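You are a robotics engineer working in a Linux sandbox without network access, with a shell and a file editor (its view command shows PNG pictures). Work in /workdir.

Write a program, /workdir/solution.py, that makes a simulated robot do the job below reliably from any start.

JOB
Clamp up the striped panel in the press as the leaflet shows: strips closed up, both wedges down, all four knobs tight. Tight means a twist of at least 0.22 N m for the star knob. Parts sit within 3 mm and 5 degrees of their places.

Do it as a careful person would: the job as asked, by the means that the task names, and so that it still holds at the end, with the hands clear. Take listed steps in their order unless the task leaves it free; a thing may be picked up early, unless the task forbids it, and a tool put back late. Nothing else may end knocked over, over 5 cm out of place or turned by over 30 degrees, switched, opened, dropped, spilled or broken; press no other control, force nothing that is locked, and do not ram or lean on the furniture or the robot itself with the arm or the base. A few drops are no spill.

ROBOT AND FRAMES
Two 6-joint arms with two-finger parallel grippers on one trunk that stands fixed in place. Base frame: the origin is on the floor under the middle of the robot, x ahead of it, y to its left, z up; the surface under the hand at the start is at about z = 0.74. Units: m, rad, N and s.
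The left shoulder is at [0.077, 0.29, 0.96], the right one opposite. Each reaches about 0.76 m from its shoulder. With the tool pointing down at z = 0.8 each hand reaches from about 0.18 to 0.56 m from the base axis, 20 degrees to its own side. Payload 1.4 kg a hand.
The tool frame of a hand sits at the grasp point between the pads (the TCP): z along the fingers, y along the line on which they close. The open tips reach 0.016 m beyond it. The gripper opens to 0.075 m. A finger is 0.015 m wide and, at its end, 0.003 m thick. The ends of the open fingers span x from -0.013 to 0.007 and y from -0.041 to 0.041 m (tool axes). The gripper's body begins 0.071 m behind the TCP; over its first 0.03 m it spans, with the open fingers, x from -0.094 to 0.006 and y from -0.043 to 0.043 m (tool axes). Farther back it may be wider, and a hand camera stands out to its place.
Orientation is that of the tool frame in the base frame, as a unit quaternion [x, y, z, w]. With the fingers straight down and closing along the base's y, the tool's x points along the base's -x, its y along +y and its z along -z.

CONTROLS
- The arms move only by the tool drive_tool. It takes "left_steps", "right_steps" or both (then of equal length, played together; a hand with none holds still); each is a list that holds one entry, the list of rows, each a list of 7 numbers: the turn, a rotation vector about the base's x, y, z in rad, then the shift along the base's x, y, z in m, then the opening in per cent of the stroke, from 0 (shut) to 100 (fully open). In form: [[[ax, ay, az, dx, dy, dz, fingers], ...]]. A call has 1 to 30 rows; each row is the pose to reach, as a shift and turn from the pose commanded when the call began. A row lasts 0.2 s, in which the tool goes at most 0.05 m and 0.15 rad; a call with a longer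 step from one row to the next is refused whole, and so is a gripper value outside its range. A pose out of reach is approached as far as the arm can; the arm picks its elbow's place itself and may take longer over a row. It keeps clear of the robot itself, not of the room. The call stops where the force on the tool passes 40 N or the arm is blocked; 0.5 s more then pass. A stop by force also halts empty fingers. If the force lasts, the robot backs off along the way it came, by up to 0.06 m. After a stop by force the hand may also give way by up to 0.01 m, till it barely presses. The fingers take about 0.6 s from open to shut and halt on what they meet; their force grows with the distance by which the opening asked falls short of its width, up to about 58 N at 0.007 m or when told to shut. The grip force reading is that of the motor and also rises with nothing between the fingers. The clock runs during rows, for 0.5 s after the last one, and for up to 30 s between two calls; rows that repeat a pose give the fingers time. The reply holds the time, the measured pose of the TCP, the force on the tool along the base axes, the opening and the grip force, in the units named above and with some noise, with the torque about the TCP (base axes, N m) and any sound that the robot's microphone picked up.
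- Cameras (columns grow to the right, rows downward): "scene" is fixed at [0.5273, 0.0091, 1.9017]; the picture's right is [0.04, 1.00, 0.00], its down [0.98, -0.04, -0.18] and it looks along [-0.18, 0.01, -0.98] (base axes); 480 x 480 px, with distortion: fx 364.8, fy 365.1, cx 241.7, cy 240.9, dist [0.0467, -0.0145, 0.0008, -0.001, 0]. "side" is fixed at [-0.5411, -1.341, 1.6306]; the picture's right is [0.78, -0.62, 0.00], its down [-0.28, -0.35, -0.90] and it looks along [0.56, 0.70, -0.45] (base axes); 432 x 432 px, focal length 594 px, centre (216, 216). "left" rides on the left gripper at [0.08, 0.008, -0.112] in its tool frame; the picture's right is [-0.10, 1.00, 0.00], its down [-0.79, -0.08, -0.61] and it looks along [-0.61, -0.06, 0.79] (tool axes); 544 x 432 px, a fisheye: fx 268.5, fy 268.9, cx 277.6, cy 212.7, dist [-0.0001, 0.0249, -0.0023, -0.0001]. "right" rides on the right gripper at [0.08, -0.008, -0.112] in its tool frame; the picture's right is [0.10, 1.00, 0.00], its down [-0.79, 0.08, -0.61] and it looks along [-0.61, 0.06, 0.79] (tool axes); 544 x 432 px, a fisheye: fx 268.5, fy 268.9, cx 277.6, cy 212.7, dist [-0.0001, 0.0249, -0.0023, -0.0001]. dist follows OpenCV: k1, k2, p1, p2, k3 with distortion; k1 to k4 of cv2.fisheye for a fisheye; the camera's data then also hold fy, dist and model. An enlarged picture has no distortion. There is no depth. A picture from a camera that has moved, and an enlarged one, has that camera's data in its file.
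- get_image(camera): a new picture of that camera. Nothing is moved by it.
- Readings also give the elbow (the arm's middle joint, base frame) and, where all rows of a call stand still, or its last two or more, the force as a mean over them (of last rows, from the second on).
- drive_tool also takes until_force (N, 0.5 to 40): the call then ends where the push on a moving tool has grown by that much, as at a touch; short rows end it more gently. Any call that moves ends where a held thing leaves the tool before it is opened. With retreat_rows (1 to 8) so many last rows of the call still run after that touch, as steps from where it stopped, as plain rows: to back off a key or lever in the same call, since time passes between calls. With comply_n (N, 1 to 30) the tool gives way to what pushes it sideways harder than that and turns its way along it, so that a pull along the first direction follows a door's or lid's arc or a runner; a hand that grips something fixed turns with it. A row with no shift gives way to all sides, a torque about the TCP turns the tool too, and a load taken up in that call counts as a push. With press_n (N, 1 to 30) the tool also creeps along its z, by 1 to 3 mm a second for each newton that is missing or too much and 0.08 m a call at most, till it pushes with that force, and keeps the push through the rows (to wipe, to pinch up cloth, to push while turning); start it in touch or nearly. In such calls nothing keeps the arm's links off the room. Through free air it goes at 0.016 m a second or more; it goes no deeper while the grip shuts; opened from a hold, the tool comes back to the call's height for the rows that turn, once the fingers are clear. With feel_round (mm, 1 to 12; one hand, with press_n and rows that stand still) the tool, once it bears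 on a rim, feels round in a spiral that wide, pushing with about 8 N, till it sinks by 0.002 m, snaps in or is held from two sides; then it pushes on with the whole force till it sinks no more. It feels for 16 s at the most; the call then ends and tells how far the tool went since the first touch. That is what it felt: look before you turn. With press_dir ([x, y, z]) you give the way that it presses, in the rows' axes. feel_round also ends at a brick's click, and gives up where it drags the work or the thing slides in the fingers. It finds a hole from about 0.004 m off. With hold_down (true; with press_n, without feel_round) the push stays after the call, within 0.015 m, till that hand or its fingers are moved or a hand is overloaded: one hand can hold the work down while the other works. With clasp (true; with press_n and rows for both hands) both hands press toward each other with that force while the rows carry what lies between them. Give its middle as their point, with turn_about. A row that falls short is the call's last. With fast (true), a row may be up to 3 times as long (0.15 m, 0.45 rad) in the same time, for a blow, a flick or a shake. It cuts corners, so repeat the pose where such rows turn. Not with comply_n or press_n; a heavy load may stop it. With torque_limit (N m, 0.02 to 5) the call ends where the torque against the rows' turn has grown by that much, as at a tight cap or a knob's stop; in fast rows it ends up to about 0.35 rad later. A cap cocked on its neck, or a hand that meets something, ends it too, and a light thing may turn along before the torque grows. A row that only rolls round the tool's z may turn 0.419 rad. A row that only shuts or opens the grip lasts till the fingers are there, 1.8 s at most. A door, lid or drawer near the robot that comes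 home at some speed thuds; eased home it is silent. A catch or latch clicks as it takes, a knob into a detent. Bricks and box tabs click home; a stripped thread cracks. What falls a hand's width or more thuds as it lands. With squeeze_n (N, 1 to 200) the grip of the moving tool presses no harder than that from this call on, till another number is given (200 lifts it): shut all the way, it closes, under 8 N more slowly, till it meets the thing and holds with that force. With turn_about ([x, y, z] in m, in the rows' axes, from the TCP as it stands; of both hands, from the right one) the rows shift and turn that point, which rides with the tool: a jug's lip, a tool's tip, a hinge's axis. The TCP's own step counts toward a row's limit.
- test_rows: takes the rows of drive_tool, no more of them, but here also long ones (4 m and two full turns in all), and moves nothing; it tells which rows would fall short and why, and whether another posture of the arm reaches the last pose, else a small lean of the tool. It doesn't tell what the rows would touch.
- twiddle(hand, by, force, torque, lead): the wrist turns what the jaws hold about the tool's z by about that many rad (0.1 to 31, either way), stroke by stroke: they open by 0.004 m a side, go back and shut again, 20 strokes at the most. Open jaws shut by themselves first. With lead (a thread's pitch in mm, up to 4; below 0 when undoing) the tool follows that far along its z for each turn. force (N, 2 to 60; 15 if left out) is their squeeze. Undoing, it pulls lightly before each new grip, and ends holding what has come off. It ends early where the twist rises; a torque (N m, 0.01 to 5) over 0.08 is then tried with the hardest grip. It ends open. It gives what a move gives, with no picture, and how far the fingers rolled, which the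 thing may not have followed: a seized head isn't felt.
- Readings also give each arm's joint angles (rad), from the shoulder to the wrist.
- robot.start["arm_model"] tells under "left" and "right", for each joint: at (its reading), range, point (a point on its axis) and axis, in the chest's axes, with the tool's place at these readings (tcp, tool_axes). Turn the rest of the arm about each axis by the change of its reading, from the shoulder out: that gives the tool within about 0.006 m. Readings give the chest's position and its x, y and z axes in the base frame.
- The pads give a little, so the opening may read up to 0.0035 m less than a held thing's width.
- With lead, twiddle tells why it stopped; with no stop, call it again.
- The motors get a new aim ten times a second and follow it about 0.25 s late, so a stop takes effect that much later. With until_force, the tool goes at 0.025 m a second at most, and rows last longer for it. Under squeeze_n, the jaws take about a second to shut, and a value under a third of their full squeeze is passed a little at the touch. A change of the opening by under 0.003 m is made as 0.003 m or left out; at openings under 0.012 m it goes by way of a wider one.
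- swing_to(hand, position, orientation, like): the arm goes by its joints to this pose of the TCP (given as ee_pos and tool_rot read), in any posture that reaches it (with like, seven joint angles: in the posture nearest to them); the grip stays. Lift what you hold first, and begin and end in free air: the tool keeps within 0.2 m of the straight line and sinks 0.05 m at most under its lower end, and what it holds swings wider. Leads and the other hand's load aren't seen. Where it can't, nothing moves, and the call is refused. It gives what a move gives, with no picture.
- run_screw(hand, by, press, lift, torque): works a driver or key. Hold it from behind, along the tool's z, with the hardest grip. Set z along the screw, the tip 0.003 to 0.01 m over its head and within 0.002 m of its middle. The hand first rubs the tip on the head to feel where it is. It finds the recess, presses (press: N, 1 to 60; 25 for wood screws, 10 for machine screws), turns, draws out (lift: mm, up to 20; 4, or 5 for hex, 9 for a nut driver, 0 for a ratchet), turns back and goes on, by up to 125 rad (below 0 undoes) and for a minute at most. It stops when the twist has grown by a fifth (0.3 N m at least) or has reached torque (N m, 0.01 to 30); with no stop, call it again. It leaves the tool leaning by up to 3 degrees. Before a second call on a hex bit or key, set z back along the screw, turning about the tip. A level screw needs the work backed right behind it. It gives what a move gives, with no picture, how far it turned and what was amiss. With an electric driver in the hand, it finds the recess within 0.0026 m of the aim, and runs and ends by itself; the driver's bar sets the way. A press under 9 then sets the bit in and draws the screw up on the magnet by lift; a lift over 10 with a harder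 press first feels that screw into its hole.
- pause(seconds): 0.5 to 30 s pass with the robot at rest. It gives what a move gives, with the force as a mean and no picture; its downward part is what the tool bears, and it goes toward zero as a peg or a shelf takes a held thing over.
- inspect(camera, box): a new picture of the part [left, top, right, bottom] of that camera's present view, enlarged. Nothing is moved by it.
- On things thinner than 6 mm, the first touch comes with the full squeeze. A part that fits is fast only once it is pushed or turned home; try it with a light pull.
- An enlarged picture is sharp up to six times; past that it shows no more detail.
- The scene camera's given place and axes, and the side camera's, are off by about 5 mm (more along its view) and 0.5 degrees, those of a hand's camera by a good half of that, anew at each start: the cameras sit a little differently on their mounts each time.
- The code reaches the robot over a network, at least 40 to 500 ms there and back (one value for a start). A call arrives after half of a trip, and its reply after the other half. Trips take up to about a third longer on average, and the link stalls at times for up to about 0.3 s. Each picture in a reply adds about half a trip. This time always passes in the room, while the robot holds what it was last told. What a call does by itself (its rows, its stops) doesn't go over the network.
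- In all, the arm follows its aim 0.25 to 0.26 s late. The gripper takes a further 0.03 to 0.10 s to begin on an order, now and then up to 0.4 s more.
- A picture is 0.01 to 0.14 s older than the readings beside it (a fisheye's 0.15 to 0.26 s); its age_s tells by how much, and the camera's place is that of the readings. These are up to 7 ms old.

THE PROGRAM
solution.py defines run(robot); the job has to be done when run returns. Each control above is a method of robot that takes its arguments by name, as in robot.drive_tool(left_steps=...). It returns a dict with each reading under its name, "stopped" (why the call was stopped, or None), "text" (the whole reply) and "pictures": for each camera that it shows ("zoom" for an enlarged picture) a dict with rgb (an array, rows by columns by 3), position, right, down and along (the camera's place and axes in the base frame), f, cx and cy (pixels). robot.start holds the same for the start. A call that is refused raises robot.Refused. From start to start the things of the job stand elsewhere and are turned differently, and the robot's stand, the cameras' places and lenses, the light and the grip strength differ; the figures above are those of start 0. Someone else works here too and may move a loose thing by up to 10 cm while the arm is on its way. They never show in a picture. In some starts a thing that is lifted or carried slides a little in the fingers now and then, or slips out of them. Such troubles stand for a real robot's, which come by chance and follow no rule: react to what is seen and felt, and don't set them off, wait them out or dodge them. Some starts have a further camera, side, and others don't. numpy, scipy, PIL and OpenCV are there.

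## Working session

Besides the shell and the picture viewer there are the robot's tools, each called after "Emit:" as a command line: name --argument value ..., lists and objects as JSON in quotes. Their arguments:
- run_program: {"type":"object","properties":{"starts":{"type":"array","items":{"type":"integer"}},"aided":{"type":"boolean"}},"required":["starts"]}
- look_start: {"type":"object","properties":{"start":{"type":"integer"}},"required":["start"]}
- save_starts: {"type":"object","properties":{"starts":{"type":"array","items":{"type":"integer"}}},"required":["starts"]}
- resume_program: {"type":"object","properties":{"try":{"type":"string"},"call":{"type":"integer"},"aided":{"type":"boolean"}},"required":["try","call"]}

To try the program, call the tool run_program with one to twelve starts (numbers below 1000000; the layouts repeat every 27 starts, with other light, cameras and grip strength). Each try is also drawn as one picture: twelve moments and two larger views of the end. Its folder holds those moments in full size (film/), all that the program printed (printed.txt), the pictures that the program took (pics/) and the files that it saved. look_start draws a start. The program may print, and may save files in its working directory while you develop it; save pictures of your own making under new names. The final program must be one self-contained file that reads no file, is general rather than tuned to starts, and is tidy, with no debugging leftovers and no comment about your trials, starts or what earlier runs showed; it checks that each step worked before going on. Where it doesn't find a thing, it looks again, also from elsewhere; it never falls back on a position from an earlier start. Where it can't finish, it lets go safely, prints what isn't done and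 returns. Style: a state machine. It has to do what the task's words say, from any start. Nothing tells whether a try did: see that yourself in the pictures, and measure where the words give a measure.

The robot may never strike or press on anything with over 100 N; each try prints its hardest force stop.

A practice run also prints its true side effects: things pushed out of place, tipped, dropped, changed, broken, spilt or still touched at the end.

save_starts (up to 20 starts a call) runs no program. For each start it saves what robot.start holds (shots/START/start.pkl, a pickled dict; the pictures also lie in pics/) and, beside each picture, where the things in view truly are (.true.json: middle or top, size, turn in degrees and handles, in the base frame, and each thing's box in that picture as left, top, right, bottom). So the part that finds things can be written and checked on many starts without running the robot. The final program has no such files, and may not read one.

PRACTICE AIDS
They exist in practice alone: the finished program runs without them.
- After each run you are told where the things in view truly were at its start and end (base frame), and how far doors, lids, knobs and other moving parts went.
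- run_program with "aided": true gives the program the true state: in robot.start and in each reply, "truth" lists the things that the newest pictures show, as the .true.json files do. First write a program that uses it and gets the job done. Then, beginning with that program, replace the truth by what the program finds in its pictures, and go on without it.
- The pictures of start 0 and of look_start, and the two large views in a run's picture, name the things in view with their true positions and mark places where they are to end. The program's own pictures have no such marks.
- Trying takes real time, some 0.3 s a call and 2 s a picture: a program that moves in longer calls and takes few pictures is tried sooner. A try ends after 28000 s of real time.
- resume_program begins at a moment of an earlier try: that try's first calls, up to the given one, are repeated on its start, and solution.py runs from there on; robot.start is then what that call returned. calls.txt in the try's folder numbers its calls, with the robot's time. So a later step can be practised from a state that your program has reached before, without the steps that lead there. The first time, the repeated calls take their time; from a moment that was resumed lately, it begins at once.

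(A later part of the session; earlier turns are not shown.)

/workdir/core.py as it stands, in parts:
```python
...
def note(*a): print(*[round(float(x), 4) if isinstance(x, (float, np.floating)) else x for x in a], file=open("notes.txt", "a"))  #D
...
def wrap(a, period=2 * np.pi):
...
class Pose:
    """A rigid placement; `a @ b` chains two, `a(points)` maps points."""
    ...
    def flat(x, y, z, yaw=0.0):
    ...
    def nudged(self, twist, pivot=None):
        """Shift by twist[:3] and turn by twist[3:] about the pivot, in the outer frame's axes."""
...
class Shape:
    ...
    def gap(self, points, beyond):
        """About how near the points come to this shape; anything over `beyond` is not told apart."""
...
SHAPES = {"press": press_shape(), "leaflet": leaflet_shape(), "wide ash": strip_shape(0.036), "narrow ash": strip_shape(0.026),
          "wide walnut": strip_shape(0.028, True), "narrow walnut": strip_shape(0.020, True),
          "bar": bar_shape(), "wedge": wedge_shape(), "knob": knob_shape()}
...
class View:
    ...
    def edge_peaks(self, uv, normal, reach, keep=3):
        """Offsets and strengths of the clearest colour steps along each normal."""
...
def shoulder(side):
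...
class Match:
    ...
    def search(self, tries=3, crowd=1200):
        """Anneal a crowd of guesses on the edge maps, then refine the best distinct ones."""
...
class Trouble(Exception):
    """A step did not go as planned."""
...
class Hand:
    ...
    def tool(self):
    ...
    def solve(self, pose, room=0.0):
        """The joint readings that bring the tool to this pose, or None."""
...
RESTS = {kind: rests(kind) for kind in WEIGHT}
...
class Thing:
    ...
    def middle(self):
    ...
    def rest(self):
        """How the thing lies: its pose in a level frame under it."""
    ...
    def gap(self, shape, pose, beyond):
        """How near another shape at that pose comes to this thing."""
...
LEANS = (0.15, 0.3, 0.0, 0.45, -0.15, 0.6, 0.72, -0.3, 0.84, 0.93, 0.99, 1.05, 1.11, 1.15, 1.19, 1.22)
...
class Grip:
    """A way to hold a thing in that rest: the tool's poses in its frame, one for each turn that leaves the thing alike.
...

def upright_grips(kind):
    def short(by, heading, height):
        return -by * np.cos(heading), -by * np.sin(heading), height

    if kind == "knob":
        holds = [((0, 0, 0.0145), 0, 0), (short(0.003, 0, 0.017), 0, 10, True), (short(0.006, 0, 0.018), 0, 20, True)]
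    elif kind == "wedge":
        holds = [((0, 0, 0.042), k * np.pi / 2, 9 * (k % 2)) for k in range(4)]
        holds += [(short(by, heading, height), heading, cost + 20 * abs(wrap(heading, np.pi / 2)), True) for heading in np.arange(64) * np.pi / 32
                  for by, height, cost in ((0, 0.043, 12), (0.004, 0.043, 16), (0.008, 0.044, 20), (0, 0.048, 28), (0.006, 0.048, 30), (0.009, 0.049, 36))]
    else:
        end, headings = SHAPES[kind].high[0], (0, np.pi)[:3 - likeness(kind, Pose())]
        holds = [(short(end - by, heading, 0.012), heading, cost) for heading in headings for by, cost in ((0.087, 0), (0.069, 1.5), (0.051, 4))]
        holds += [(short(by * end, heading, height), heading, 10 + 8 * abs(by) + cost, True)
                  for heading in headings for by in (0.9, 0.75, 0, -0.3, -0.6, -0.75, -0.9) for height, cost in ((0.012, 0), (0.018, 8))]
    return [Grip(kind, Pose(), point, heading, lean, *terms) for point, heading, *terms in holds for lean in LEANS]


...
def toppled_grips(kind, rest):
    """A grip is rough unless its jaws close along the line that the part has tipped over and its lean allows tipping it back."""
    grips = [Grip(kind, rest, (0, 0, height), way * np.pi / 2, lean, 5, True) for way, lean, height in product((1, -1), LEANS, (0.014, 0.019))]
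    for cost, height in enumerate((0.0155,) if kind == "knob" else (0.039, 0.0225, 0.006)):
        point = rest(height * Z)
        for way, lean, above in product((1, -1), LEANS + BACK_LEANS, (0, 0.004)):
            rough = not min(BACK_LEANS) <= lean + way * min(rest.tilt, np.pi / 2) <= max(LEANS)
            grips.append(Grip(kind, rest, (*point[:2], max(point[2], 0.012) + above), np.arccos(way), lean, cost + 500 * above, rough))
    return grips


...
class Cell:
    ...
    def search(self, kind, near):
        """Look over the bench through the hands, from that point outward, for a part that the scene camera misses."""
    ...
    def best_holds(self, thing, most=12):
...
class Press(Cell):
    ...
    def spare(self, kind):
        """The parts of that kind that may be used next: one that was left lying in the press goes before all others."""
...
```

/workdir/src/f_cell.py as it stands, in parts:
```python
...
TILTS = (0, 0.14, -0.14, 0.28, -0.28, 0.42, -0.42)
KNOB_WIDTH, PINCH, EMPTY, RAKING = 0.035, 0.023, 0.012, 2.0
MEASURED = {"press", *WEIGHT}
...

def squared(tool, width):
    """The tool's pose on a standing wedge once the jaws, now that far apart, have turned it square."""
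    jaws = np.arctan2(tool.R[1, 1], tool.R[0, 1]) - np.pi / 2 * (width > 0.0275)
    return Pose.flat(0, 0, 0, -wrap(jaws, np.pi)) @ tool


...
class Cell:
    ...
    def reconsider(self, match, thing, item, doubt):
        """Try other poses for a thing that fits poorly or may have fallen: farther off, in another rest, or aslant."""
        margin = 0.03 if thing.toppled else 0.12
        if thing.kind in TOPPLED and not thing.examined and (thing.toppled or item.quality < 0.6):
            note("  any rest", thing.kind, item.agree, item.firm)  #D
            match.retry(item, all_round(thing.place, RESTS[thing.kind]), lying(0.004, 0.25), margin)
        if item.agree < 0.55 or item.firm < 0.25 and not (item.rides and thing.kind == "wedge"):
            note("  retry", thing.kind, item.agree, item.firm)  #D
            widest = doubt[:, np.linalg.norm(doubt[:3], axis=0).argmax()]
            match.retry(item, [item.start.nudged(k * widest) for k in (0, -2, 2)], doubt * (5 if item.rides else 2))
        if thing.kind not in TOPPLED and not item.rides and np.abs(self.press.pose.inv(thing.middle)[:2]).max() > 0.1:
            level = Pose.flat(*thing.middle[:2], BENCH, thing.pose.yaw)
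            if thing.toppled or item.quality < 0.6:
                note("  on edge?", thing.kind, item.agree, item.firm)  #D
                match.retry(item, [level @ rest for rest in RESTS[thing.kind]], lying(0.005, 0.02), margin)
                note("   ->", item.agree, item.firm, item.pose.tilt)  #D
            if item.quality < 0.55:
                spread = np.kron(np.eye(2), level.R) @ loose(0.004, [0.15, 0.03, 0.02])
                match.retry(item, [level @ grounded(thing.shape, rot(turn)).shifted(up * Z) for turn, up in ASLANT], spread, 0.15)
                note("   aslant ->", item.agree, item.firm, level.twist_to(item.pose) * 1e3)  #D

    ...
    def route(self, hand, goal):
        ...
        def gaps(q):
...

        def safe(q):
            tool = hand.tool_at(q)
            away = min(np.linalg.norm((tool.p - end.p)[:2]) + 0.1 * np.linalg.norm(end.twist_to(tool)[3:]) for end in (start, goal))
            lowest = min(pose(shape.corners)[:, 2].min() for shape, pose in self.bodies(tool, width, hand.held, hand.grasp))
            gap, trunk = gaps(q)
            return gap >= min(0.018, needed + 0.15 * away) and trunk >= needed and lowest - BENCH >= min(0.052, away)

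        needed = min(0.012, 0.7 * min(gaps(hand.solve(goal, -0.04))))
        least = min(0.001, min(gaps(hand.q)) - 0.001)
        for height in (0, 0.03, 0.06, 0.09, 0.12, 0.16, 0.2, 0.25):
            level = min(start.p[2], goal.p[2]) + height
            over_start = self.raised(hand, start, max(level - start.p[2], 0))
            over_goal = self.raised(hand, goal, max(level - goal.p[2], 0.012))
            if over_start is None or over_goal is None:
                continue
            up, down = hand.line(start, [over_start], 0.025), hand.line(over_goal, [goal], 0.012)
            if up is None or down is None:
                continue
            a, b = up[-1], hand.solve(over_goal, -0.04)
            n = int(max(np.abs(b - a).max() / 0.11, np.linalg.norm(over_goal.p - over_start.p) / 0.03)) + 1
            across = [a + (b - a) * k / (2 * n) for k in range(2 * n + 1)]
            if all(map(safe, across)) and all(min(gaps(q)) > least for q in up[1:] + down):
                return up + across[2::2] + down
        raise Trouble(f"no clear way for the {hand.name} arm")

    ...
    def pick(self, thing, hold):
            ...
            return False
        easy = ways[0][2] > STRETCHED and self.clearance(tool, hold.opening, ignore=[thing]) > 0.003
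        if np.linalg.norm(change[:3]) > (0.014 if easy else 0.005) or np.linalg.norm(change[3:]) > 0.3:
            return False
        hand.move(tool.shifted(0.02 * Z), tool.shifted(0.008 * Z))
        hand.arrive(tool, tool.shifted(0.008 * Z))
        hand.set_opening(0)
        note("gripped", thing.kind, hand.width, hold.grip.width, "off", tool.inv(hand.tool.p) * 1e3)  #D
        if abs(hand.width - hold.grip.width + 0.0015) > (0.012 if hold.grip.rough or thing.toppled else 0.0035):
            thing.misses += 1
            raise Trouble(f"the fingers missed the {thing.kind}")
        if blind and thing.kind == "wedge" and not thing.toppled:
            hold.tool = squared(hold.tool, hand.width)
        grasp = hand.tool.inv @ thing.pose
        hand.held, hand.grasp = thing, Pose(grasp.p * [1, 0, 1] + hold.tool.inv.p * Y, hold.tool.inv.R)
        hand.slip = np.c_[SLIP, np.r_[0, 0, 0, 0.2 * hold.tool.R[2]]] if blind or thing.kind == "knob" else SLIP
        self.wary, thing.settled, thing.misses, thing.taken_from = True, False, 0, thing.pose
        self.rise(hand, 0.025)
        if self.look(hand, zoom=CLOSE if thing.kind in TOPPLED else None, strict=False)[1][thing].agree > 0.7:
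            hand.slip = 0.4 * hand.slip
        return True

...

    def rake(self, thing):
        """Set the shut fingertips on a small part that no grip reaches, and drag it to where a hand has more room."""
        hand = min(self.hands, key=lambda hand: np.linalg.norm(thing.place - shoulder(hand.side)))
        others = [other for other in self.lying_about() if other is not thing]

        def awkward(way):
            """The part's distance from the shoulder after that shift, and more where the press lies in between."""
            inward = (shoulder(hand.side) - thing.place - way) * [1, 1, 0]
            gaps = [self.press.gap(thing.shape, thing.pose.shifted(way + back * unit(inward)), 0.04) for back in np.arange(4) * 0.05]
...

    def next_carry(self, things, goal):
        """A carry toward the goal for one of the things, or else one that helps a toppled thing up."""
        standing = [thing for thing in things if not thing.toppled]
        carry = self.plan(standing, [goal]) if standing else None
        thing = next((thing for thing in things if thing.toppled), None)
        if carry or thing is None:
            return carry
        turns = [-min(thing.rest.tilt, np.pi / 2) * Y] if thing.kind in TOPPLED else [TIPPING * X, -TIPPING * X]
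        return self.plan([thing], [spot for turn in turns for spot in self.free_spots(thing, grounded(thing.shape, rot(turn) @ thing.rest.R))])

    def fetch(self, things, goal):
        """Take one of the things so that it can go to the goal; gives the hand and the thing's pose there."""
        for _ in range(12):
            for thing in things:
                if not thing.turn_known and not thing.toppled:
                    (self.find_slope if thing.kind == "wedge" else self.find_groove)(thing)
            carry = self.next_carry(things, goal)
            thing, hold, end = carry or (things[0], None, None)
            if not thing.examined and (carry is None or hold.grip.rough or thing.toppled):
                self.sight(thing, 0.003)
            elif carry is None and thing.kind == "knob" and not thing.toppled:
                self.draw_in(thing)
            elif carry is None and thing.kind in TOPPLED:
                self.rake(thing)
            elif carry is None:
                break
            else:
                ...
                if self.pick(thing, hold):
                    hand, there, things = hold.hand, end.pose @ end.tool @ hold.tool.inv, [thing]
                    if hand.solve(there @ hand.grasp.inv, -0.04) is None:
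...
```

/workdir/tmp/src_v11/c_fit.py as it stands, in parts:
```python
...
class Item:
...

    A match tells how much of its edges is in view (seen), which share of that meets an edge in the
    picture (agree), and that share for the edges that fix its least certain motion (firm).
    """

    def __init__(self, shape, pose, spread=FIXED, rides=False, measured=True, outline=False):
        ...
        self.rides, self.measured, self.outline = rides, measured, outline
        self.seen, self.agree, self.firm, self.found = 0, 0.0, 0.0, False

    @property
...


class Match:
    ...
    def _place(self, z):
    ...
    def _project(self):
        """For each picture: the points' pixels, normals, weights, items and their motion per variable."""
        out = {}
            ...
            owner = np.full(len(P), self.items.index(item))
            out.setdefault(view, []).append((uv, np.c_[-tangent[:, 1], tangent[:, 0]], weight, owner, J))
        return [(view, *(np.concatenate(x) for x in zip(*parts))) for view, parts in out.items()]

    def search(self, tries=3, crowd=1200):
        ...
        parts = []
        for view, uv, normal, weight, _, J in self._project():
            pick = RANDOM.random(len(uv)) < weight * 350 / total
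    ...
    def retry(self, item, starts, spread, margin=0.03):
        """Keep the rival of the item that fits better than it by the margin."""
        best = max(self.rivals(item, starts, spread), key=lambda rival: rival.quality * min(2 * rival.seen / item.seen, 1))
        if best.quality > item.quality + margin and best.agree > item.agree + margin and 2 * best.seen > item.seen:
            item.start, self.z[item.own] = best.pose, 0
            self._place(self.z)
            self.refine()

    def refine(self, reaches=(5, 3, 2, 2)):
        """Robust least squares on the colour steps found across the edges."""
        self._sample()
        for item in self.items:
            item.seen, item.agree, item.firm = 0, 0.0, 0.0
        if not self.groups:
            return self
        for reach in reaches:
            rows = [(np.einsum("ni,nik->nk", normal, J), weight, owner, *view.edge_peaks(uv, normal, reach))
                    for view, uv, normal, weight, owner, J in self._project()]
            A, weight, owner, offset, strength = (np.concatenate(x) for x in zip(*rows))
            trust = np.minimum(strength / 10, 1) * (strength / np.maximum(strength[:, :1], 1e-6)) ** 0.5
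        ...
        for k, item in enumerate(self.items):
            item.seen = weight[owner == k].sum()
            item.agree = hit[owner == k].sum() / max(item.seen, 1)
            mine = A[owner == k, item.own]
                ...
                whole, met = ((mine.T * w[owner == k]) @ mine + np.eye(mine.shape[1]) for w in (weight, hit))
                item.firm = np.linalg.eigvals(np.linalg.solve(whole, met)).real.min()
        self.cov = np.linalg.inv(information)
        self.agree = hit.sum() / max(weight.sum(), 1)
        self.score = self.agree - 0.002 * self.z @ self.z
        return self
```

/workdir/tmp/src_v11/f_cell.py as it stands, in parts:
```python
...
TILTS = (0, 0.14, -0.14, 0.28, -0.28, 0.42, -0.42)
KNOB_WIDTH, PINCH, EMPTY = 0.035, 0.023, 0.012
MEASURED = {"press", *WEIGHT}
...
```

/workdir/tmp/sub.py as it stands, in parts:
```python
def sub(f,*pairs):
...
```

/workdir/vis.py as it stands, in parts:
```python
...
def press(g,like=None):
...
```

View /workdir/tmp/mm.png

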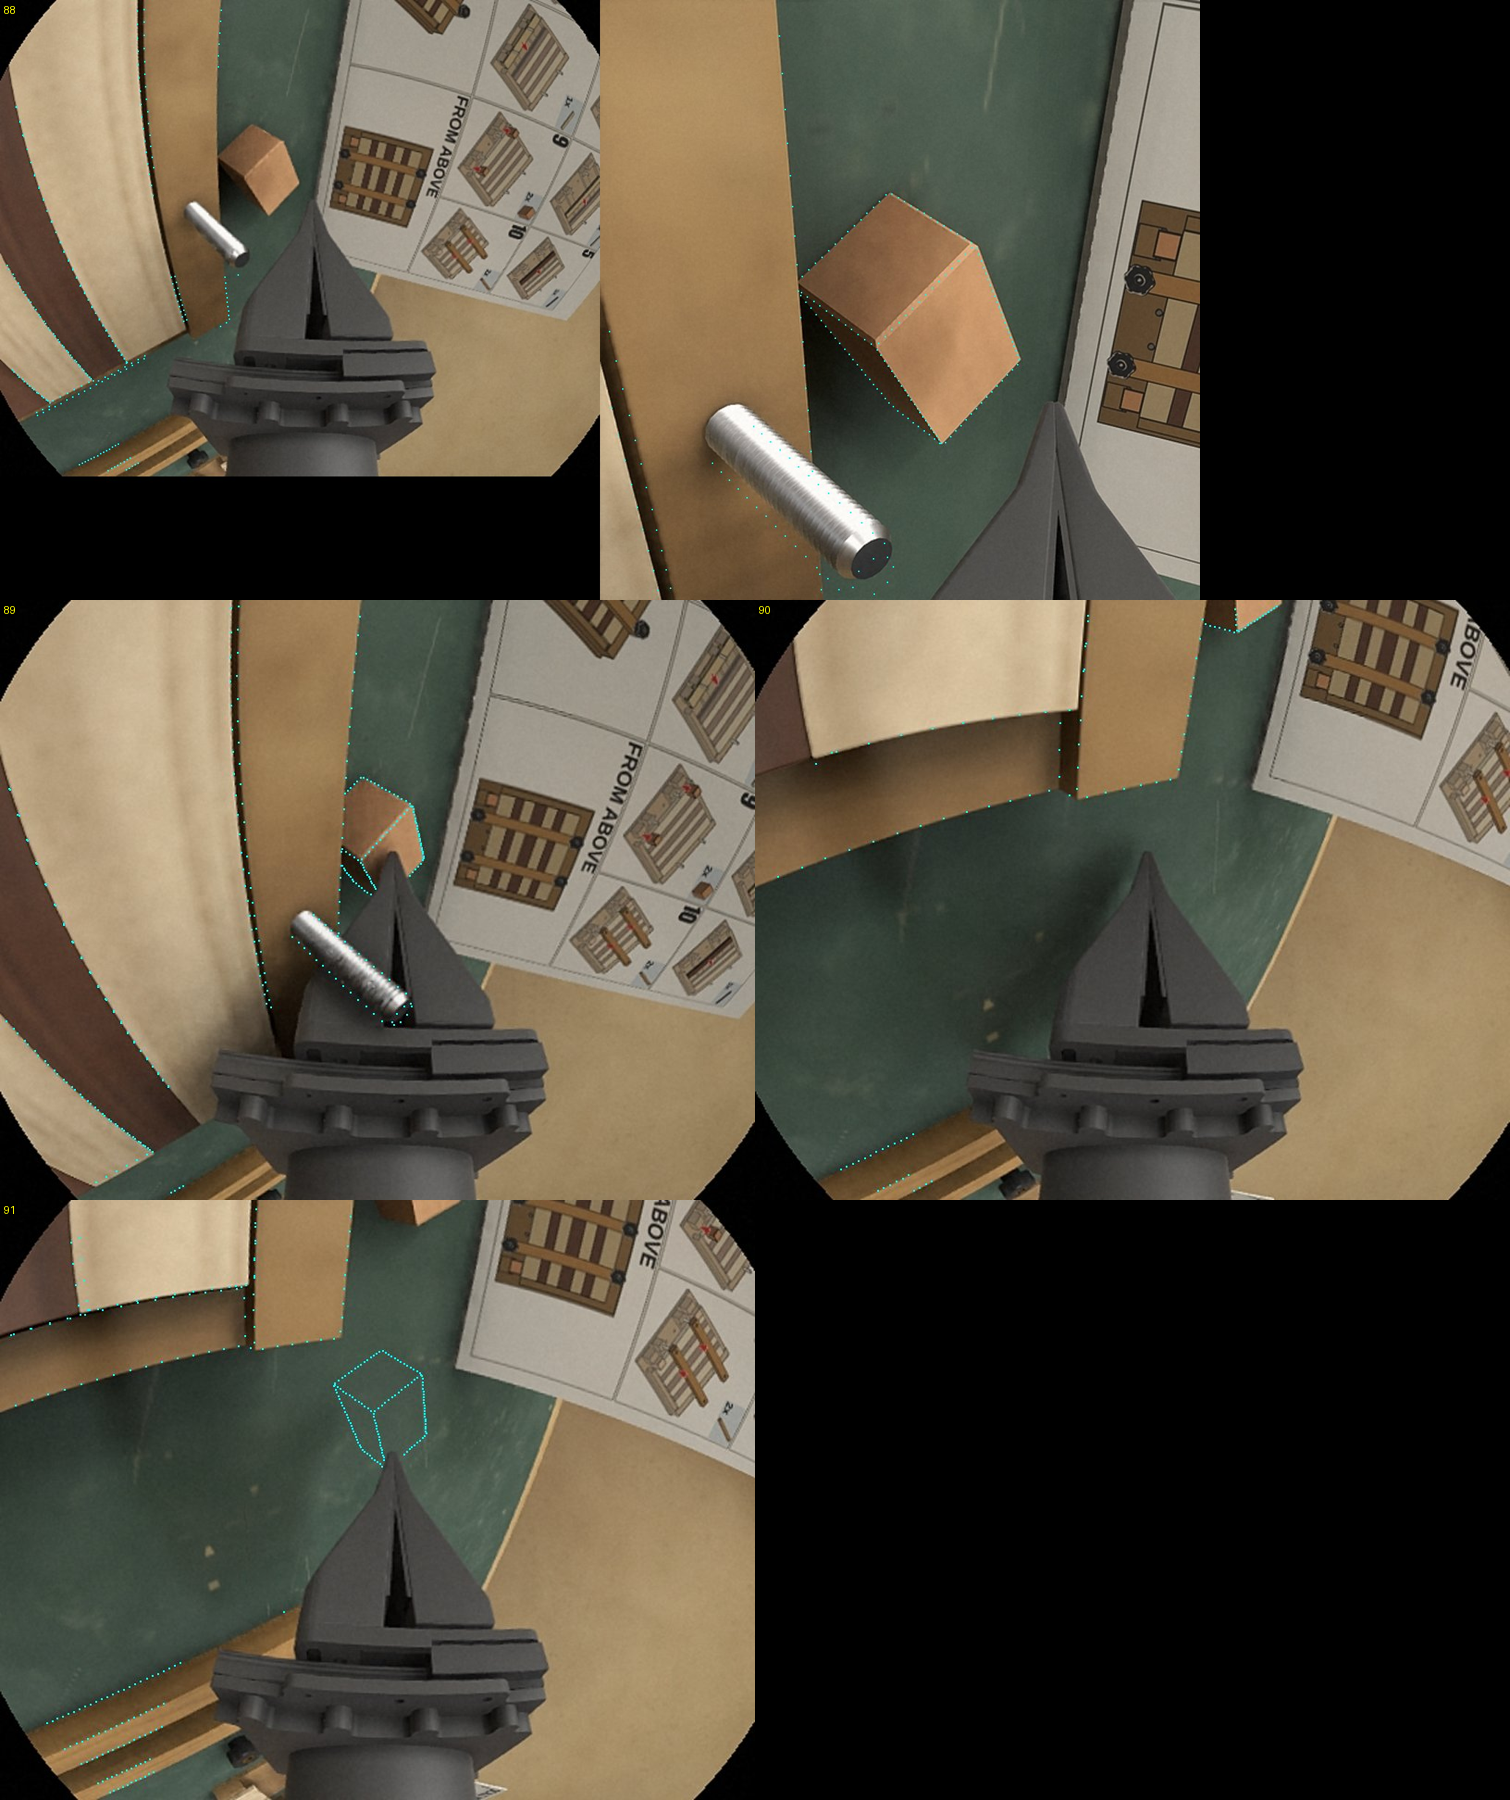

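```bash
cd /workdir; grep -A12 "^RAKE" runs/070_start448/notes.txt | grep -E "^RAKE|move right (2|16|1[0-9]) |^look" | grep -v "^look" | cut -c1-170 | head -40; ls runs/067_start450/pics | grep -E "right.png|left.png" | tail -32 | tr '\n' ' '; grep swing runs/067_start450/calls.txt | tail -22 | tr '\n' ';'
```

```text
RAKE [-0.   -0.12  0.  ] (0.007, -0.2, 0.7799999999999998, 1.5707963267948966) [0.21 1.33 0.76 0.28 1.72 1.7 ] [ 0.77 -0.16  0.75] 1.416
move right 2 dq [-0.8  -0.09  1.77 -4.63  3.39  4.11] dp [ 0.81 -1.02  0.22] F [6.4 0.7 1.6] [0.02 0.12 0.01] w 0.0
move right 16 dq [ 2.1   9.55 15.04 19.14 11.12  0.79] dp [ -8.98  -0.44 -15.6 ] F [ 4.4  0.3 -1.1] [ 0.    0.02 -0.05] w 0.0
RAKE [-0.   -0.12  0.  ] (0, -0.2, 0.7799999999999998, 1.5707963267948966) [0.21 1.38 0.68 0.32 1.72 1.7 ] [ 0.77 -0.16  0.75] 1.416
move right 16 dq [ 1.46 13.97 14.1  15.12  8.87 -7.49] dp [ -9.07  -0.48 -17.75] F [ 0.4  0.1 -0.6] [ 0.02 -0.1  -0.03] w 0.0
RAKE [-0.   -0.12  0.  ] (0, -0.2, 0.7799999999999998, 1.5707963267948966) [0.21 1.37 0.68 0.32 1.72 1.7 ] [ 0.77 -0.16  0.75] 1.416
move right 2 dq [ 0.08 -3.97  7.5  -5.17  0.79 -3.09] dp [-0.22 -0.1   0.33] F [-3.  -0.6  0.1] [-0.01  0.01 -0.02] w 0.0
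move right 2 dq [-0.2  -1.19 11.92 -4.62 -0.31 -3.21] dp [-1.77 -0.45 -3.48] F [-6.4 -1.9  0.7] [ 0.   -0.04  0.02] w 0.0
move right 2 dq [ 0.97 -1.17  6.19 -4.16  3.01  0.1 ] dp [-0.52  0.05 -1.12] F [ 0.8 -0.3  4.2] [0.   0.07 0.04] w 0.0
RAKE [-0.   -0.12  0.  ] (0, -0.2, 0.7799999999999998, 1.5707963267948966) [0.2  1.37 0.69 0.31 1.72 1.7 ] [ 0.77 -0.17  0.75] 1.5708
move right 2 dq [-0.81  0.6  -3.29  3.02  0.1  -0.64] dp [ 0.25 -0.54  0.43] F [ 0.7 -1.1  1.5] [-0.02  0.08  0.01] w 0.0
move right 15 dq [-2.78 18.33  8.35 26.11  4.44 -6.61] dp [-10.3   -2.51 -19.87] F [ 5.1  0.1 -2.5] [-0.09  0.06 -0.1 ] w 0.0
RAKE [-0.   -0.12  0.  ] (0, -0.2, 0.7799999999999998, 1.5707963267948966) [0.2  1.37 0.7  0.31 1.72 1.7 ] [ 0.77 -0.17  0.75] 1.416
move right 2 dq [ 1.29 -8.66 16.85 -9.24 -0.48 -0.24] dp [-1.07  0.79  0.4 ] F [-0.7  0.1  1.5] [-0.01  0.02 -0.03] w 0.0
move right 2 dq [-0.55  1.49 -6.8  16.04 -0.64 -1.36] dp [-1.4  -0.56 -0.98] F [ 0.6 -0.8  2.9] [-0.02  0.06  0.  ] w 0.0
move right 15 dq [-1.27 14.57  1.73 30.45  7.16 -6.94] dp [ -8.54  -1.95 -15.61] F [ 3.   0.  -1.9] [-0.02  0.   -0.05] w 0.0
RAKE [-0.   -0.12  0.  ] (0, -0.2, 0.7799999999999998, 1.5707963267948966) [0.2  1.36 0.71 0.3  1.72 1.7 ] [ 0.77 -0.17  0.75] 1.416
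move right 2 dq [-1.1   2.07 -2.76  1.36 -1.23 -2.17] dp [ 0.1  -0.53 -0.53] F [-1.1 -0.5  1. ] [-0.03  0.04  0.02] w 0.0
move right 2 dq [ 0.1   5.76 -8.1   5.21  1.44 -1.01] dp [-0.   -0.18 -1.47] F [-6.2 -1.2  1.6] [-0.02 -0.05  0.01] w 0.0
move right 15 dq [-0.57 10.32 13.9  18.92  8.23 -5.22] dp [ -8.86  -1.65 -15.79] F [ 6.  0. -3.] [-0.06  0.   -0.07] w 0.0
RAKE [-0.   -0.12  0.  ] (0, -0.2, 0.7799999999999998, 1.5707963267948966) [0.2  1.36 0.72 0.3  1.72 1.7 ] [ 0.77 -0.17  0.75] 1.416
move right 2 dq [-1.95 -1.35 15.48 -7.88 -0.25 -2.19] dp [-1.78 -1.68 -4.23] F [-6.3 -0.8  1.5] [ 0.   -0.03  0.05] w 0.0
move right 2 dq [-0.26  1.89 -3.9   1.89 -1.52 -1.95] dp [ 0.15  0.13 -0.01] F [-6.3 -1.6  1.3] [ 0.02 -0.01  0.03] w 0.0
move right 2 dq [-3.44 -0.18 -0.97 12.2  -2.95 -0.65] dp [-1.44 -2.19 -1.54] F [-2.   0.1  2.7] [-0.05  0.04 -0.04] w 0.0
move right 15 dq [ 2.55 19.18  3.65 29.25 13.23 -2.3 ] dp [ -9.58  -0.33 -19.22] F [ 4.8  0.8 -1.4] [-0.04  0.01 -0.06] w 0.0
RAKE [-0.   -0.12  0.  ] (0.007, -0.2, 0.7199999999999999, 1.5707963267948966) [0.2  1.36 0.66 0.41 1.71 1.7 ] [ 0.77 -0.17  0.75] 1.5708
move right 2 dq [-1.49 -0.23 -0.17 -6.35  0.58 -1.45] dp [ 1.41 -0.86  1.21] F [-2.9 -1.8  0.4] [-0.04  0.05 -0.03] w 0.0
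move right 2 dq [ 1.01  5.34 -9.49  9.16  2.93 -1.53] dp [-0.47  0.11 -1.28] F [-2.3 -1.4  3.8] [-0.01  0.05  0.03] w 0.0
move right 16 dq [-0.24 15.55 13.42 25.47  9.88 -8.52] dp [-11.27  -1.57 -19.7 ] F [ 4.7 -0.8 -1.1] [-0.01  0.02 -0.07] w 0.0
RAKE [-0.   -0.12  0.  ] (0.007, -0.2, 0.7199999999999999, 1.5707963267948966) [0.2  1.36 0.67 0.41 1.71 1.7 ] [ 0.76 -0.17  0.75] 1.416
move right 2 dq [-0.29  3.05  1.22  3.55 -2.34 -1.58] dp [-1.54 -0.09 -3.11] F [-1.1  0.2  0.9] [0.02 0.05 0.02] w 0.0
move right 2 dq [-0.2  -6.75  5.22 -4.11  4.63 -1.22] dp [ 0.91 -0.75  2.93] F [-2.5 -0.3  0.6] [0.   0.05 0.05] w 0.0
move right 15 dq [-0.29 15.88 -5.1  39.09  7.27 -5.23] dp [ -8.87  -1.21 -14.58] F [ 2.8  0.4 -0.2] [-0.02  0.01 -0.1 ] w 0.0
RAKE [-0.   -0.12  0.  ] (0, 0, 0.7799999999999998, 1.5707963267948966) [0.15 1.36 0.71 0.29 1.54 1.52] [ 0.77 -0.15  0.75] 1.5708
move right 2 dq [ 0.31 -0.27 -1.58 10.09  1.56  2.64] dp [-1.17 -0.22 -0.8 ] F [-2.  -0.7  1.9] [-0.02  0.02  0.05] w 0.0
move right 2 dq [-0.62 -4.58 12.89 -6.12 -0.53 -0.99] dp [-1.12 -0.51 -1.2 ] F [-0.2 -0.3  3.8] [-0.04  0.11 -0.02] w 0.0
move right 15 dq [ 1.89 26.59 -1.84 34.74 13.96 -6.08] dp [-10.51  -0.31 -22.39] F [-7.   0.8  1.4] [ 0.   -0.07 -0.07] w 0.0
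804_left.png 809_right.png 814_left.png 818_left.png 822_left.png 827_right.png 830_right.png 834_right.png 840_left.png 846_right.png 851_left.png 856_right.png 862_left.png 868_right.png 873_left.png 877_left.png 903_left.png 908_right.png 913_left.png 917_left.png 920_left.png 926_right.png 929_right.png 934_left.png 937_left.png 943_right.png 948_left.png 954_right.png 960_left.png 965_right.png 970_left.png 973_left.png 864 2257.9 s swing_to;872 2303.4 s swing_to;881 2336.8 s swing_to;886 2366.5 s swing_to;891 2391.8 s swing_to;896 2416.2 s swing_to;902 2446.2 s swing_to;907 2471.5 s swing_to;916 2519.1 s swing_to;918 2521.5 s swing_to;942 2578.5 s swing_to;947 2603.8 s swing_to;956 2650.9 s swing_to;969 2705.5 s swing_to;974 2733.1 s swing_to;979 2762.4 s swing_to;984 2788.5 s swing_to;989 2812.3 s swing_to;994 2839.7 s swing_to;999 2863.1 s swing_to;1008 2911.4 s swing_to;1010 2913.7 s swing_to;
```

```bash
cd /workdir; cat > tmp/farstat.py <<'E'
import glob,re,sys
for f in sorted(glob.glob('runs/0[4-9]*_start*/notes.txt')):
    L=[l for l in open(f).read().splitlines() if not l.startswith(('  guess','look','  pic'))]
    for i,l in enumerate(L):
        m=re.match(r'FETCH (wedge|knob) (\w+) lean ([\d.-]+) (rough)? ?cost \S+ \S+ \[([^\]]*)\] ([\d.]+)',l)
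        if not m: continue
        p=[float(x) for x in m.group(5).split()]
        d=min(((p[0]-.06)**2+(p[1]-y)**2)**.5 for y in(.3,-.3))
        if d<0.675 or m.group(1)!=sys.argv[1]: continue
        out=[]
        for l2 in L[i+1:]:
            if l2.startswith(('FETCH','STATE')): break
            if l2.startswith(('gripped','TROUBLE')): out.append(l2[:70])
        s=int(re.search(r'start(\d+)',f).group(1))
        print(f[5:17],'L%d'%(s%27),m.group(3),m.group(4) or '',p[:2],'tilt',m.group(6),' | '.join(out))
E
python tmp/farstat.py wedge | cut -c1-210
```

```text
049_start203 L14 1.15 rough [0.72, 0.01] tilt 0.0 
049_start203 L14 1.15 rough [0.73, 0.02] tilt 0.0 TROUBLE a wedge has been moved
049_start203 L14 1.15 rough [0.73, 0.01] tilt 0.0 TROUBLE no way to bring a wedge to its place
049_start203 L14 1.15 rough [0.72, 0.01] tilt 0.0 TROUBLE no way to bring a wedge to its place
049_start203 L14 1.15 rough [0.72, 0.01] tilt 0.0 TROUBLE no way to bring a wedge to its place
049_start203 L14 1.15 rough [0.72, 0.01] tilt 0.0 
049_start203 L14 1.15 rough [0.73, 0.02] tilt 0.0 gripped wedge 0.026 0.027 off [ 2.6  -0.89 -0.26]
049_start205 L16 1.11 rough [0.75, -0.15] tilt 0.0 gripped wedge 0.0387 0.0403 off [-0.3   0.22 -0.54]
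050_start230 L14 1.19 rough [0.73, 0.0] tilt 0.0 gripped wedge 0.0 0.027 off [-4.9  -1.93  2.36] | TROUBLE the fingers missed the wedge
050_start230 L14 1.19 rough [0.73, 0.0] tilt 0.0 gripped wedge 0.0256 0.027 off [-1.41  2.09  0.35]
050_start232 L16 1.11 rough [0.74, -0.16] tilt 0.0 gripped wedge 0.0387 0.0403 off [-1.64 -0.28  1.63]
052_start257 L14 1.19 rough [0.72, 0.0] tilt 0.0 gripped wedge 0.0259 0.027 off [0.32 0.35 1.4 ]
052_start269 L26 0.84  [0.71, -0.09] tilt 0.0 gripped wedge 0.029 0.03 off [ 0.84 -0.28  2.87]
055_start295 L25 1.05 rough [0.76, -0.33] tilt 0.0 gripped wedge 0.0258 0.0298 off [-0.67  0.3   0.7 ]
058_start302 L5 1.05 rough [0.79, -0.31] tilt 0.0 gripped wedge 0.0291 0.0392 off [ 9.31 -0.22  2.48] | TROUBLE the right arm cannot reach
058_start306 L9 0.84  [0.73, -0.44] tilt 0.0 gripped wedge 0.0288 0.03 off [-5.06 -1.35 -0.87]
058_start311 L14 1.19 rough [0.71, 0.0] tilt 0.0 gripped wedge 0.0255 0.027 off [ 0.33  1.24 -0.11]
059_start313 L16 1.11 rough [0.77, -0.15] tilt 0.0 gripped wedge 0.0389 0.0403 off [1.99 0.57 0.02]
059_start315 L18 1.05  [0.73, -0.16] tilt 0.0 gripped wedge 0.026 0.027 off [-2.43 -0.69 -0.78]
059_start329 L5 1.11 rough [0.78, -0.31] tilt 0.0 gripped wedge 0.029 0.038 off [ 1.94 -0.3   0.04]
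061_start419 L14 1.19 rough [0.72, 0.01] tilt 0.0 gripped wedge 0.0258 0.027 off [ 1.51 -1.27 -0.04]
061_start421 L16 1.15 rough [0.76, -0.13] tilt 0.0 gripped wedge 0.0388 0.0403 off [-0.15  0.6   1.72]
061_start423 L18 1.05  [0.74, -0.16] tilt 0.0 gripped wedge 0.0259 0.027 off [2.09 0.67 0.73]
063_start430 L25 1.05 rough [0.75, -0.33] tilt 0.0 gripped wedge 0.0259 0.0298 off [6.12 1.94 1.76]
063_start431 L26 0.84  [0.7, -0.08] tilt 0.0 
063_start431 L26 0.84  [0.7, -0.08] tilt 0.0 gripped wedge 0.029 0.03 off [ 2.14 -0.08  1.48]
065_start431 L26 0.84  [0.7, -0.07] tilt 0.0 gripped wedge 0.029 0.03 off [0.27 0.03 1.71]
065_start436 L4 1.15 rough [0.78, -0.23] tilt 0.0 gripped wedge 0.0258 0.0323 off [-4.52 -1.94  1.16]
065_start437 L5 1.05 rough [0.79, -0.3] tilt 0.0 gripped wedge 0.0288 0.0392 off [-2.08 -0.01 -0.57] | TROUBLE no way to bring a wedge to its place
065_start437 L5 0.99  [0.79, -0.3] tilt 0.0 TROUBLE the right arm stopped: stopped (right hand): the force on the 
065_start437 L5 0.99  [0.79, -0.3] tilt 0.0 
065_start437 L5 1.05 rough [0.8, -0.3] tilt 3.1 gripped wedge 0.0293 0.03 off [ 2.88 -0.2   0.39]
065_start441 L9 0.84  [0.73, -0.44] tilt 0.0 gripped wedge 0.0288 0.03 off [0.47 0.08 0.81]
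066_start437 L5 1.05 rough [0.79, -0.3] tilt 0.0 gripped wedge 0.0288 0.0392 off [ 2.28 -0.02  0.67]
068_start448 L16 1.11 rough [0.76, -0.15] tilt 0.0 gripped wedge 0.0389 0.0403 off [3.94 1.49 1.72]
068_start450 L18 1.05  [0.74, -0.15] tilt 0.0 gripped wedge 0.0259 0.027 off [-0.75 -0.84  0.19] | TROUBLE the right arm stopped: stopped in row 27 (right hand): the hel
```

```bash
cd /workdir/tmp; python - <<'E'
from sub import sub
sub('f_cell.py',('''    grips = [Grip(kind, rest, (0, 0, height), way * np.pi / 2, lean, 5, True) for way, lean, height in product((1, -1), LEANS, (0.014, 0.019))]
''','''    top = rest(SHAPES[kind].skin)[:, 2].max()
    grips = [Grip(kind, rest, (0, 0, height), way * np.pi / 2, lean, 5, True) for way, lean, height in product((1, -1), LEANS, (0.014, 0.019))]
    grips += [Grip(kind, rest, short(by, heading, top - below), heading, lean, cost + 20 * abs(wrap(heading, np.pi / 2)), True)
              for heading in np.arange(32) * np.pi / 16 for lean in LEANS[5:] if lean > 0
              for by, below, cost in ((0, 0.008, 16), (0, 0.003, 20), (0.007, 0.003, 28), (0.004, -0.001, 36))]
'''),
('''def upright_grips(kind):
    def short(by, heading, height):
        return -by * np.cos(heading), -by * np.sin(heading), height

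''','''def short(by, heading, height):
    """The point at that height which a hand with that heading reaches so far before the middle."""
    return -by * np.cos(heading), -by * np.sin(heading), height


def upright_grips(kind):
'''))
E
cd ..; ./build.sh; cat > tmp/far4.py <<'E'
import sys; sys.path.insert(0,'/workdir')
t0=__import__('time').time()
from dev import *
import core,re
core.note=lambda *a:None
print('import',time.time()-t0)
def load(run,state='SET_WEDGE'):
    n=re.findall(r'STATE %s (\d+)'%state,open(f'/workdir/runs/{run}/notes.txt').read())[0]
    job,_,_=pickle.load(open(f'/workdir/runs/{run}/ck_{n}.pkl','rb'))
    for t in job.things: t.shape=SHAPES.get(t.kind,t.shape)
    return job
if __name__=='__main__':
  kind=sys.argv[1]
  for run in sys.argv[2:]:
    job=load(run,'SET_WEDGE' if kind=='wedge' else 'START_KNOB'); d=lambda p:min(np.linalg.norm((p-shoulder(s))[:2]) for s in (1,-1))
    w=max(job.spare(kind),key=lambda t:d(t.place)); p0=w.place; rng=np.random.default_rng(1); out=[]
    while len(out)<12:
        k=rng.integers(1,len(RESTS[kind])); p=p0+np.r_[rng.normal(size=2)*.018,0]; w.pose=Pose.flat(*p,rng.random()*6.28)@RESTS[kind][k]
        if min(o.gap(w.shape,w.pose,.01) for o in job.things if o is not w)<0.001: continue
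        t0=time.time(); hs=job.best_holds(w,3)
        out.append('%.3f:%s(%.0fs)'%(d(p),'%.0f'%hs[0].total if hs else '--',time.time()-t0))
    print(run,'L%d'%(int(run[9:])%27),p0[:2],job.press.pose.p[:2],' '.join(sorted(out)),flush=True)
E
(python tmp/far4.py wedge 065_start437 065_start441 065_start431 068_start448 > tmp/o1.txt &  python tmp/far4.py wedge 068_start450 061_start419 063_start430 > tmp/o2.txt; wait); cat tmp/o1.txt tmp/o2.txt
```

```text
import 1.928429365158081
065_start437 L5 [ 0.79 -0.3 ] [ 0.47 -0.06] 0.695:29(1s) 0.712:13(0s) 0.715:37(1s) 0.720:30(0s) 0.730:38(1s) 0.731:35(1s) 0.736:49(1s) 0.739:29(0s) 0.740:52(1s) 0.744:52(1s) 0.745:46(1s) 0.753:--(1s)
065_start441 L9 [ 0.73 -0.43] [ 0.47 -0.07] 0.648:11(0s) 0.668:5(0s) 0.668:9(0s) 0.678:10(0s) 0.678:6(0s) 0.686:9(0s) 0.687:9(0s) 0.691:5(0s) 0.693:11(0s) 0.694:5(0s) 0.695:19(0s) 0.700:5(0s)
065_start431 L26 [ 0.7  -0.08] [0.51 0.03] 0.656:35(1s) 0.657:11(1s) 0.659:--(3s) 0.669:33(1s) 0.671:71(2s) 0.679:32(1s) 0.681:--(4s) 0.682:88(2s) 0.684:59(2s) 0.690:45(2s) 0.691:41(2s) 0.692:29(0s)
068_start448 L16 [ 0.76 -0.15] [ 0.57 -0.08] 0.694:46(2s) 0.696:--(2s) 0.696:--(2s) 0.708:79(2s) 0.713:--(1s) 0.718:--(1s) 0.718:--(1s) 0.721:--(1s) 0.723:--(1s) 0.726:--(1s) 0.728:--(1s) 0.737:--(1s)
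import 1.92747163772583
068_start450 L18 [ 0.74 -0.15] [0.46 0.08] 0.659:9(0s) 0.678:10(0s) 0.678:5(0s) 0.690:5(0s) 0.695:31(1s) 0.700:10(0s) 0.700:11(0s) 0.703:30(0s) 0.706:8(0s) 0.708:17(0s) 0.710:12(0s) 0.719:18(1s)
061_start419 L14 [0.73 0.01] [0.57 0.08] 0.715:--(2s) 0.724:--(2s) 0.725:--(2s) 0.730:--(1s) 0.732:--(2s) 0.733:--(1s) 0.734:48(1s) 0.735:--(1s) 0.737:--(1s) 0.737:--(1s) 0.738:--(1s) 0.740:--(1s)
063_start430 L25 [ 0.75 -0.33] [ 0.51 -0.01] 0.662:10(0s) 0.682:12(0s) 0.688:14(0s) 0.688:26(0s) 0.699:30(0s) 0.699:38(1s) 0.702:33(1s) 0.706:16(0s) 0.706:34(1s) 0.710:10(0s) 0.711:34(0s) 0.718:11(0s)
```

```bash
cd /workdir/tmp; grep -h "^  retry \(wide\|narrow\|bar\)" ../runs/065_start*/notes.txt | wc -l; grep -h "^  retry \(wide\|narrow\|bar\)" ../runs/065_start*/notes.txt | head -40 | tr '\n' ';'; python - <<'E'
from sub import sub
s=open('/workdir/src/f_cell.py').read()
a=s.index('    def rake(self, thing):'); b=s.index('    def next_carry(')
sub('f_cell.py',(s[a:b],''),
('''            elif carry is None and thing.kind in TOPPLED:
                self.rake(thing)
''',''),
('KNOB_WIDTH, PINCH, EMPTY, RAKING = 0.035, 0.023, 0.012, 2.0','KNOB_WIDTH, PINCH, EMPTY = 0.035, 0.023, 0.012'),
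('''def squared(tool, width):
    """The tool's pose on a standing wedge once the jaws, now that far apart, have turned it square."""
    jaws = np.arctan2(tool.R[1, 1], tool.R[0, 1]) - np.pi / 2 * (width > 0.0275)
    return Pose.flat(0, 0, 0, -wrap(jaws, np.pi)) @ tool
''','''def squared(tool, rest, width):
    """The tool's pose on a wedge in that rest once the jaws are that far apart: they turn it square unless they hold its corners."""
    level, misfits = rest @ tool, np.abs(np.ptp(rest(SHAPES["wedge"].corners)[:, :2], axis=0) - 0.001 - width)
    jaws = np.arctan2(level.R[1, 1], level.R[0, 1]) - np.pi / 2 * misfits.argmin()
    return rest.inv @ Pose.flat(0, 0, 0, -wrap(jaws, np.pi) * (misfits.min() < 0.004)) @ level
'''),
('''        if abs(hand.width - hold.grip.width + 0.0015) > (0.012 if hold.grip.rough or thing.toppled else 0.0035):
''','''        leeway = 0.012 if hold.grip.rough or thing.toppled else 0.0035
        if not (EMPTY if blind else hold.grip.width - 0.0015 - leeway) < hand.width < hold.grip.width - 0.0015 + leeway:
'''),
('''        if blind and thing.kind == "wedge" and not thing.toppled:
            hold.tool = squared(hold.tool, hand.width)
''','''        if blind and thing.kind == "wedge":
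            hold.tool = squared(hold.tool, rest, hand.width)
'''),
('''            match.retry(item, [item.start.nudged(k * widest) for k in (0, -2, 2)], doubt * (5 if item.rides else 2))
''','''            match.retry(item, [item.start.nudged(k * widest) for k in (0, -2, 2)], doubt * (5 if item.rides else 2))
        if thing.kind not in TOPPLED and item.firm < 0.25 and thing not in self.lodged:
            match.slide(item, doubt)
'''.replace(' and thing not in self.lodged','')),
('''        needed = min(0.012, 0.7 * min(gaps(hand.solve(goal, -0.04))))
        least = min(0.001, min(gaps(hand.q)) - 0.001)
        for height in (0, 0.03, 0.06, 0.09, 0.12, 0.16, 0.2, 0.25):
            level = min(start.p[2], goal.p[2]) + height
''','''        needed = min(0.012, 0.7 * min(gaps(hand.solve(goal, -0.04))))
        for brush, height in product((0, 0.005), (0, 0.03, 0.06, 0.09, 0.12, 0.16, 0.2, 0.25)):
            least, level = min(0.001, min(gaps(hand.q)) - 0.001) - brush, min(start.p[2], goal.p[2]) + height
'''),
('''        raise Trouble(f"no clear way for the {hand.name} arm")''','''        note("NO WAY", gaps(hand.q), gaps(hand.solve(goal, -0.04)), hand.q, hand.solve(goal, -0.04), over_start is None, over_goal is None)  #D
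        raise Trouble(f"no clear way for the {hand.name} arm")'''))
sub('c_fit.py',('''        if best.quality > item.quality + margin and best.agree > item.agree + margin and 2 * best.seen > item.seen:
            item.start, self.z[item.own] = best.pose, 0
            self._place(self.z)
            self.refine()
''','''        if best.quality > item.quality + margin and best.agree > item.agree + margin and 2 * best.seen > item.seen:
            self._adopt(item, best)

    def slide(self, item, spread):
        """Shift a long item along itself to where an end of it is clearly seen."""
        rivals = self.rivals(item, [item.pose @ Pose(k * 0.006 * X) for k in range(-7, 8)], spread)
        best = max(rivals, key=lambda rival: rival.quality * rival.pinned)
        note("  slide", (item.pose.inv @ best.pose).p * 1e3, best.pinned, best.agree, best.firm, "was", item.agree, item.firm)  #D
        if best.pinned and best.firm > 0.5 and best.agree > max(item.agree, 0.7):
            self._adopt(item, best)

    def _adopt(self, item, rival):
        item.start, self.z[item.own] = rival.pose, 0
        self._place(self.z)
        self.refine()
'''),
('''                item.firm = np.linalg.eigvals(np.linalg.solve(whole, met)).real.min()
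''','''                item.firm = np.linalg.eigvals(np.linalg.solve(whole, met)).real.min()
                along = np.linalg.lstsq(item.spread, np.r_[item.pose.R[:, 0], 0, 0, 0] * 0.001, rcond=None)[0]
                item.pinned = hit[owner == k] @ (np.abs(mine @ along) > 0.2) > 4
'''),
('''        self.seen, self.agree, self.firm, self.found = 0, 0.0, 0.0, False
''','''        self.seen, self.agree, self.firm, self.pinned, self.found = 0, 0.0, 0.0, False, False
'''))
E
```

```text
21
  retry narrow walnut 0.4582 0.2637;  retry narrow ash 0.1823 0.0339;  retry bar 0.4407 0.0014;  retry narrow ash 0.0147 0.0021;  retry wide ash 0.9458 0.1057;  retry wide walnut 0.4468 0.1986;  retry narrow walnut 0.5431 0.436;  retry narrow walnut 0.7301 0.2132;  retry narrow walnut 0.6539 0.0516;  retry narrow walnut 0.9228 0.1471;  retry narrow walnut 0.5476 0.4568;  retry narrow walnut 0.7505 0.0226;  retry wide ash 0.93 0.0605;  retry narrow walnut 0.7244 0.2253;  retry wide ash 0.2104 0.0909;  retry narrow walnut 0.5089 0.3413;  retry narrow ash 0.5723 0.161;  retry wide ash 0.307 0.0017;  retry narrow ash 0.6397 0.2394;  retry narrow walnut 0.816 0.2092;  retry bar 0.8784 0.1247;
```

```bash
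cd /workdir/tmp; python - <<'E'
from sub import sub
sub('c_fit.py',('''                along = np.linalg.lstsq(item.spread, np.r_[item.pose.R[:, 0], 0, 0, 0] * 0.001, rcond=None)[0]
                item.pinned = hit[owner == k] @ (np.abs(mine @ along) > 0.2) > 4
''',''),
('''            item.seen = weight[owner == k].sum()
''','''            item.seen, item.pinned = weight[owner == k].sum(), hit[(owner == k) & crosswise].sum() > 4
'''),
('''(np.einsum("ni,nik->nk", normal, J), weight, owner, *view.edge_peaks(uv, normal, reach))
                    for view, uv, normal, weight, owner, J in self._project()]
            A, weight, owner, offset, strength =''','''(np.einsum("ni,nik->nk", normal, J), weight, owner, crosswise, *view.edge_peaks(uv, normal, reach))
                    for view, uv, normal, weight, owner, crosswise, J in self._project()]
            A, weight, owner, crosswise, offset, strength ='''),
('for view, uv, normal, weight, _, J in self._project():','for view, uv, normal, weight, *_, J in self._project():'),
('weight, owner, J))\n        return [(view','weight, owner, np.abs(T[:, 0]) < 0.5, J))\n        return [(view'),
('''"""For each picture: the points' pixels, normals, weights, items and their motion per variable."""''','''"""For each picture: the points' pixels, normals, weights, items, whether their edge runs crosswise, and their motion per variable."""'''),
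('''    picture (agree), and that share for the edges that fix its least certain motion (firm).
''','''    picture (agree), that share for the edges that fix its least certain motion (firm), and whether
    any edge that runs across its length is met (pinned).
'''))
E
cd ..; ./freeze.sh; echo "068_start450/ck_98.pkl" > tmp/resume.txt; echo SET_WEDGE > tmp/halt.txt
```

```text
(no output)
```

Emit:
resume_program --try "068_start450" --call 98 --aided true

```text
start 450: the program ran to its end; ended at 596 s after 262 calls; force stops 0; side effects: none; picture: runs/071_start450/film.png
truly, at the start (base frame, m): wide ash strip middle [0.425, 0.396, 0.749], turned 0.0 degrees; narrow walnut strip middle [0.533, 0.476, 0.749], turned -161.0 degrees; narrow ash strip middle [0.431, -0.095, 0.749], turned -3.0 degrees; wide walnut strip middle [0.419, -0.163, 0.749], turned 3.0 degrees; narrow ash strip middle [0.466, 0.331, 0.749], turned 8.0 degrees; narrow walnut strip middle [0.438, 0.266, 0.749], turned -2.0 degrees; wide ash strip middle [0.422, 0.5, 0.749], turned -168.0 degrees; press wedge middle [0.624, 0.105, 0.763], turned -133.0 degrees; oak clamping bar middle [0.253, -0.091, 0.75], turned 1.0 degrees; press wedge middle [0.738, -0.155, 0.763], turned 47.0 degrees; oak clamping bar middle [0.545, -0.409, 0.75], turned -96.0 degrees; star knob middle [0.335, -0.443, 0.751], turned 43.0 degrees; star knob middle [0.414, -0.331, 0.751], turned 69.0 degrees; star knob middle [0.644, -0.093, 0.751], turned 82.0 degrees; star knob middle [0.626, -0.154, 0.751], turned -6.0 degrees; model divider middle [0.345, -0.523, 0.8], turned -90.0 degrees
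truly, at the end (base frame, m): wide ash strip middle [0.552, 0.08, 0.781], turned -90.0 degrees; narrow walnut strip middle [0.424, 0.08, 0.781], turned 90.0 degrees; narrow ash strip middle [0.447, 0.08, 0.781], turned -90.0 degrees; wide walnut strip middle [0.474, 0.081, 0.781], turned 90.0 degrees; narrow ash strip middle [0.501, 0.08, 0.781], turned -90.0 degrees; narrow walnut strip middle [0.524, 0.08, 0.781], turned -90.0 degrees; wide ash strip middle [0.396, 0.08, 0.781], turned 90.0 degrees; press wedge middle [0.624, 0.105, 0.763], turned -133.0 degrees; oak clamping bar middle [0.253, -0.091, 0.75], turned 1.0 degrees; press wedge middle [0.738, -0.155, 0.763], turned 47.0 degrees; oak clamping bar middle [0.545, -0.409, 0.75], turned -96.0 degrees; star knob middle [0.335, -0.443, 0.751], turned 43.0 degrees; star knob middle [0.414, -0.331, 0.751], turned 69.0 degrees; star knob middle [0.644, -0.093, 0.751], turned 82.0 degrees; star knob middle [0.626, -0.154, 0.751], turned -6.0 degrees; model divider middle [0.345, -0.523, 0.8], turned -90.0 degrees
recovering: a strip does not close up
recovering: a narrow walnut has been moved
```

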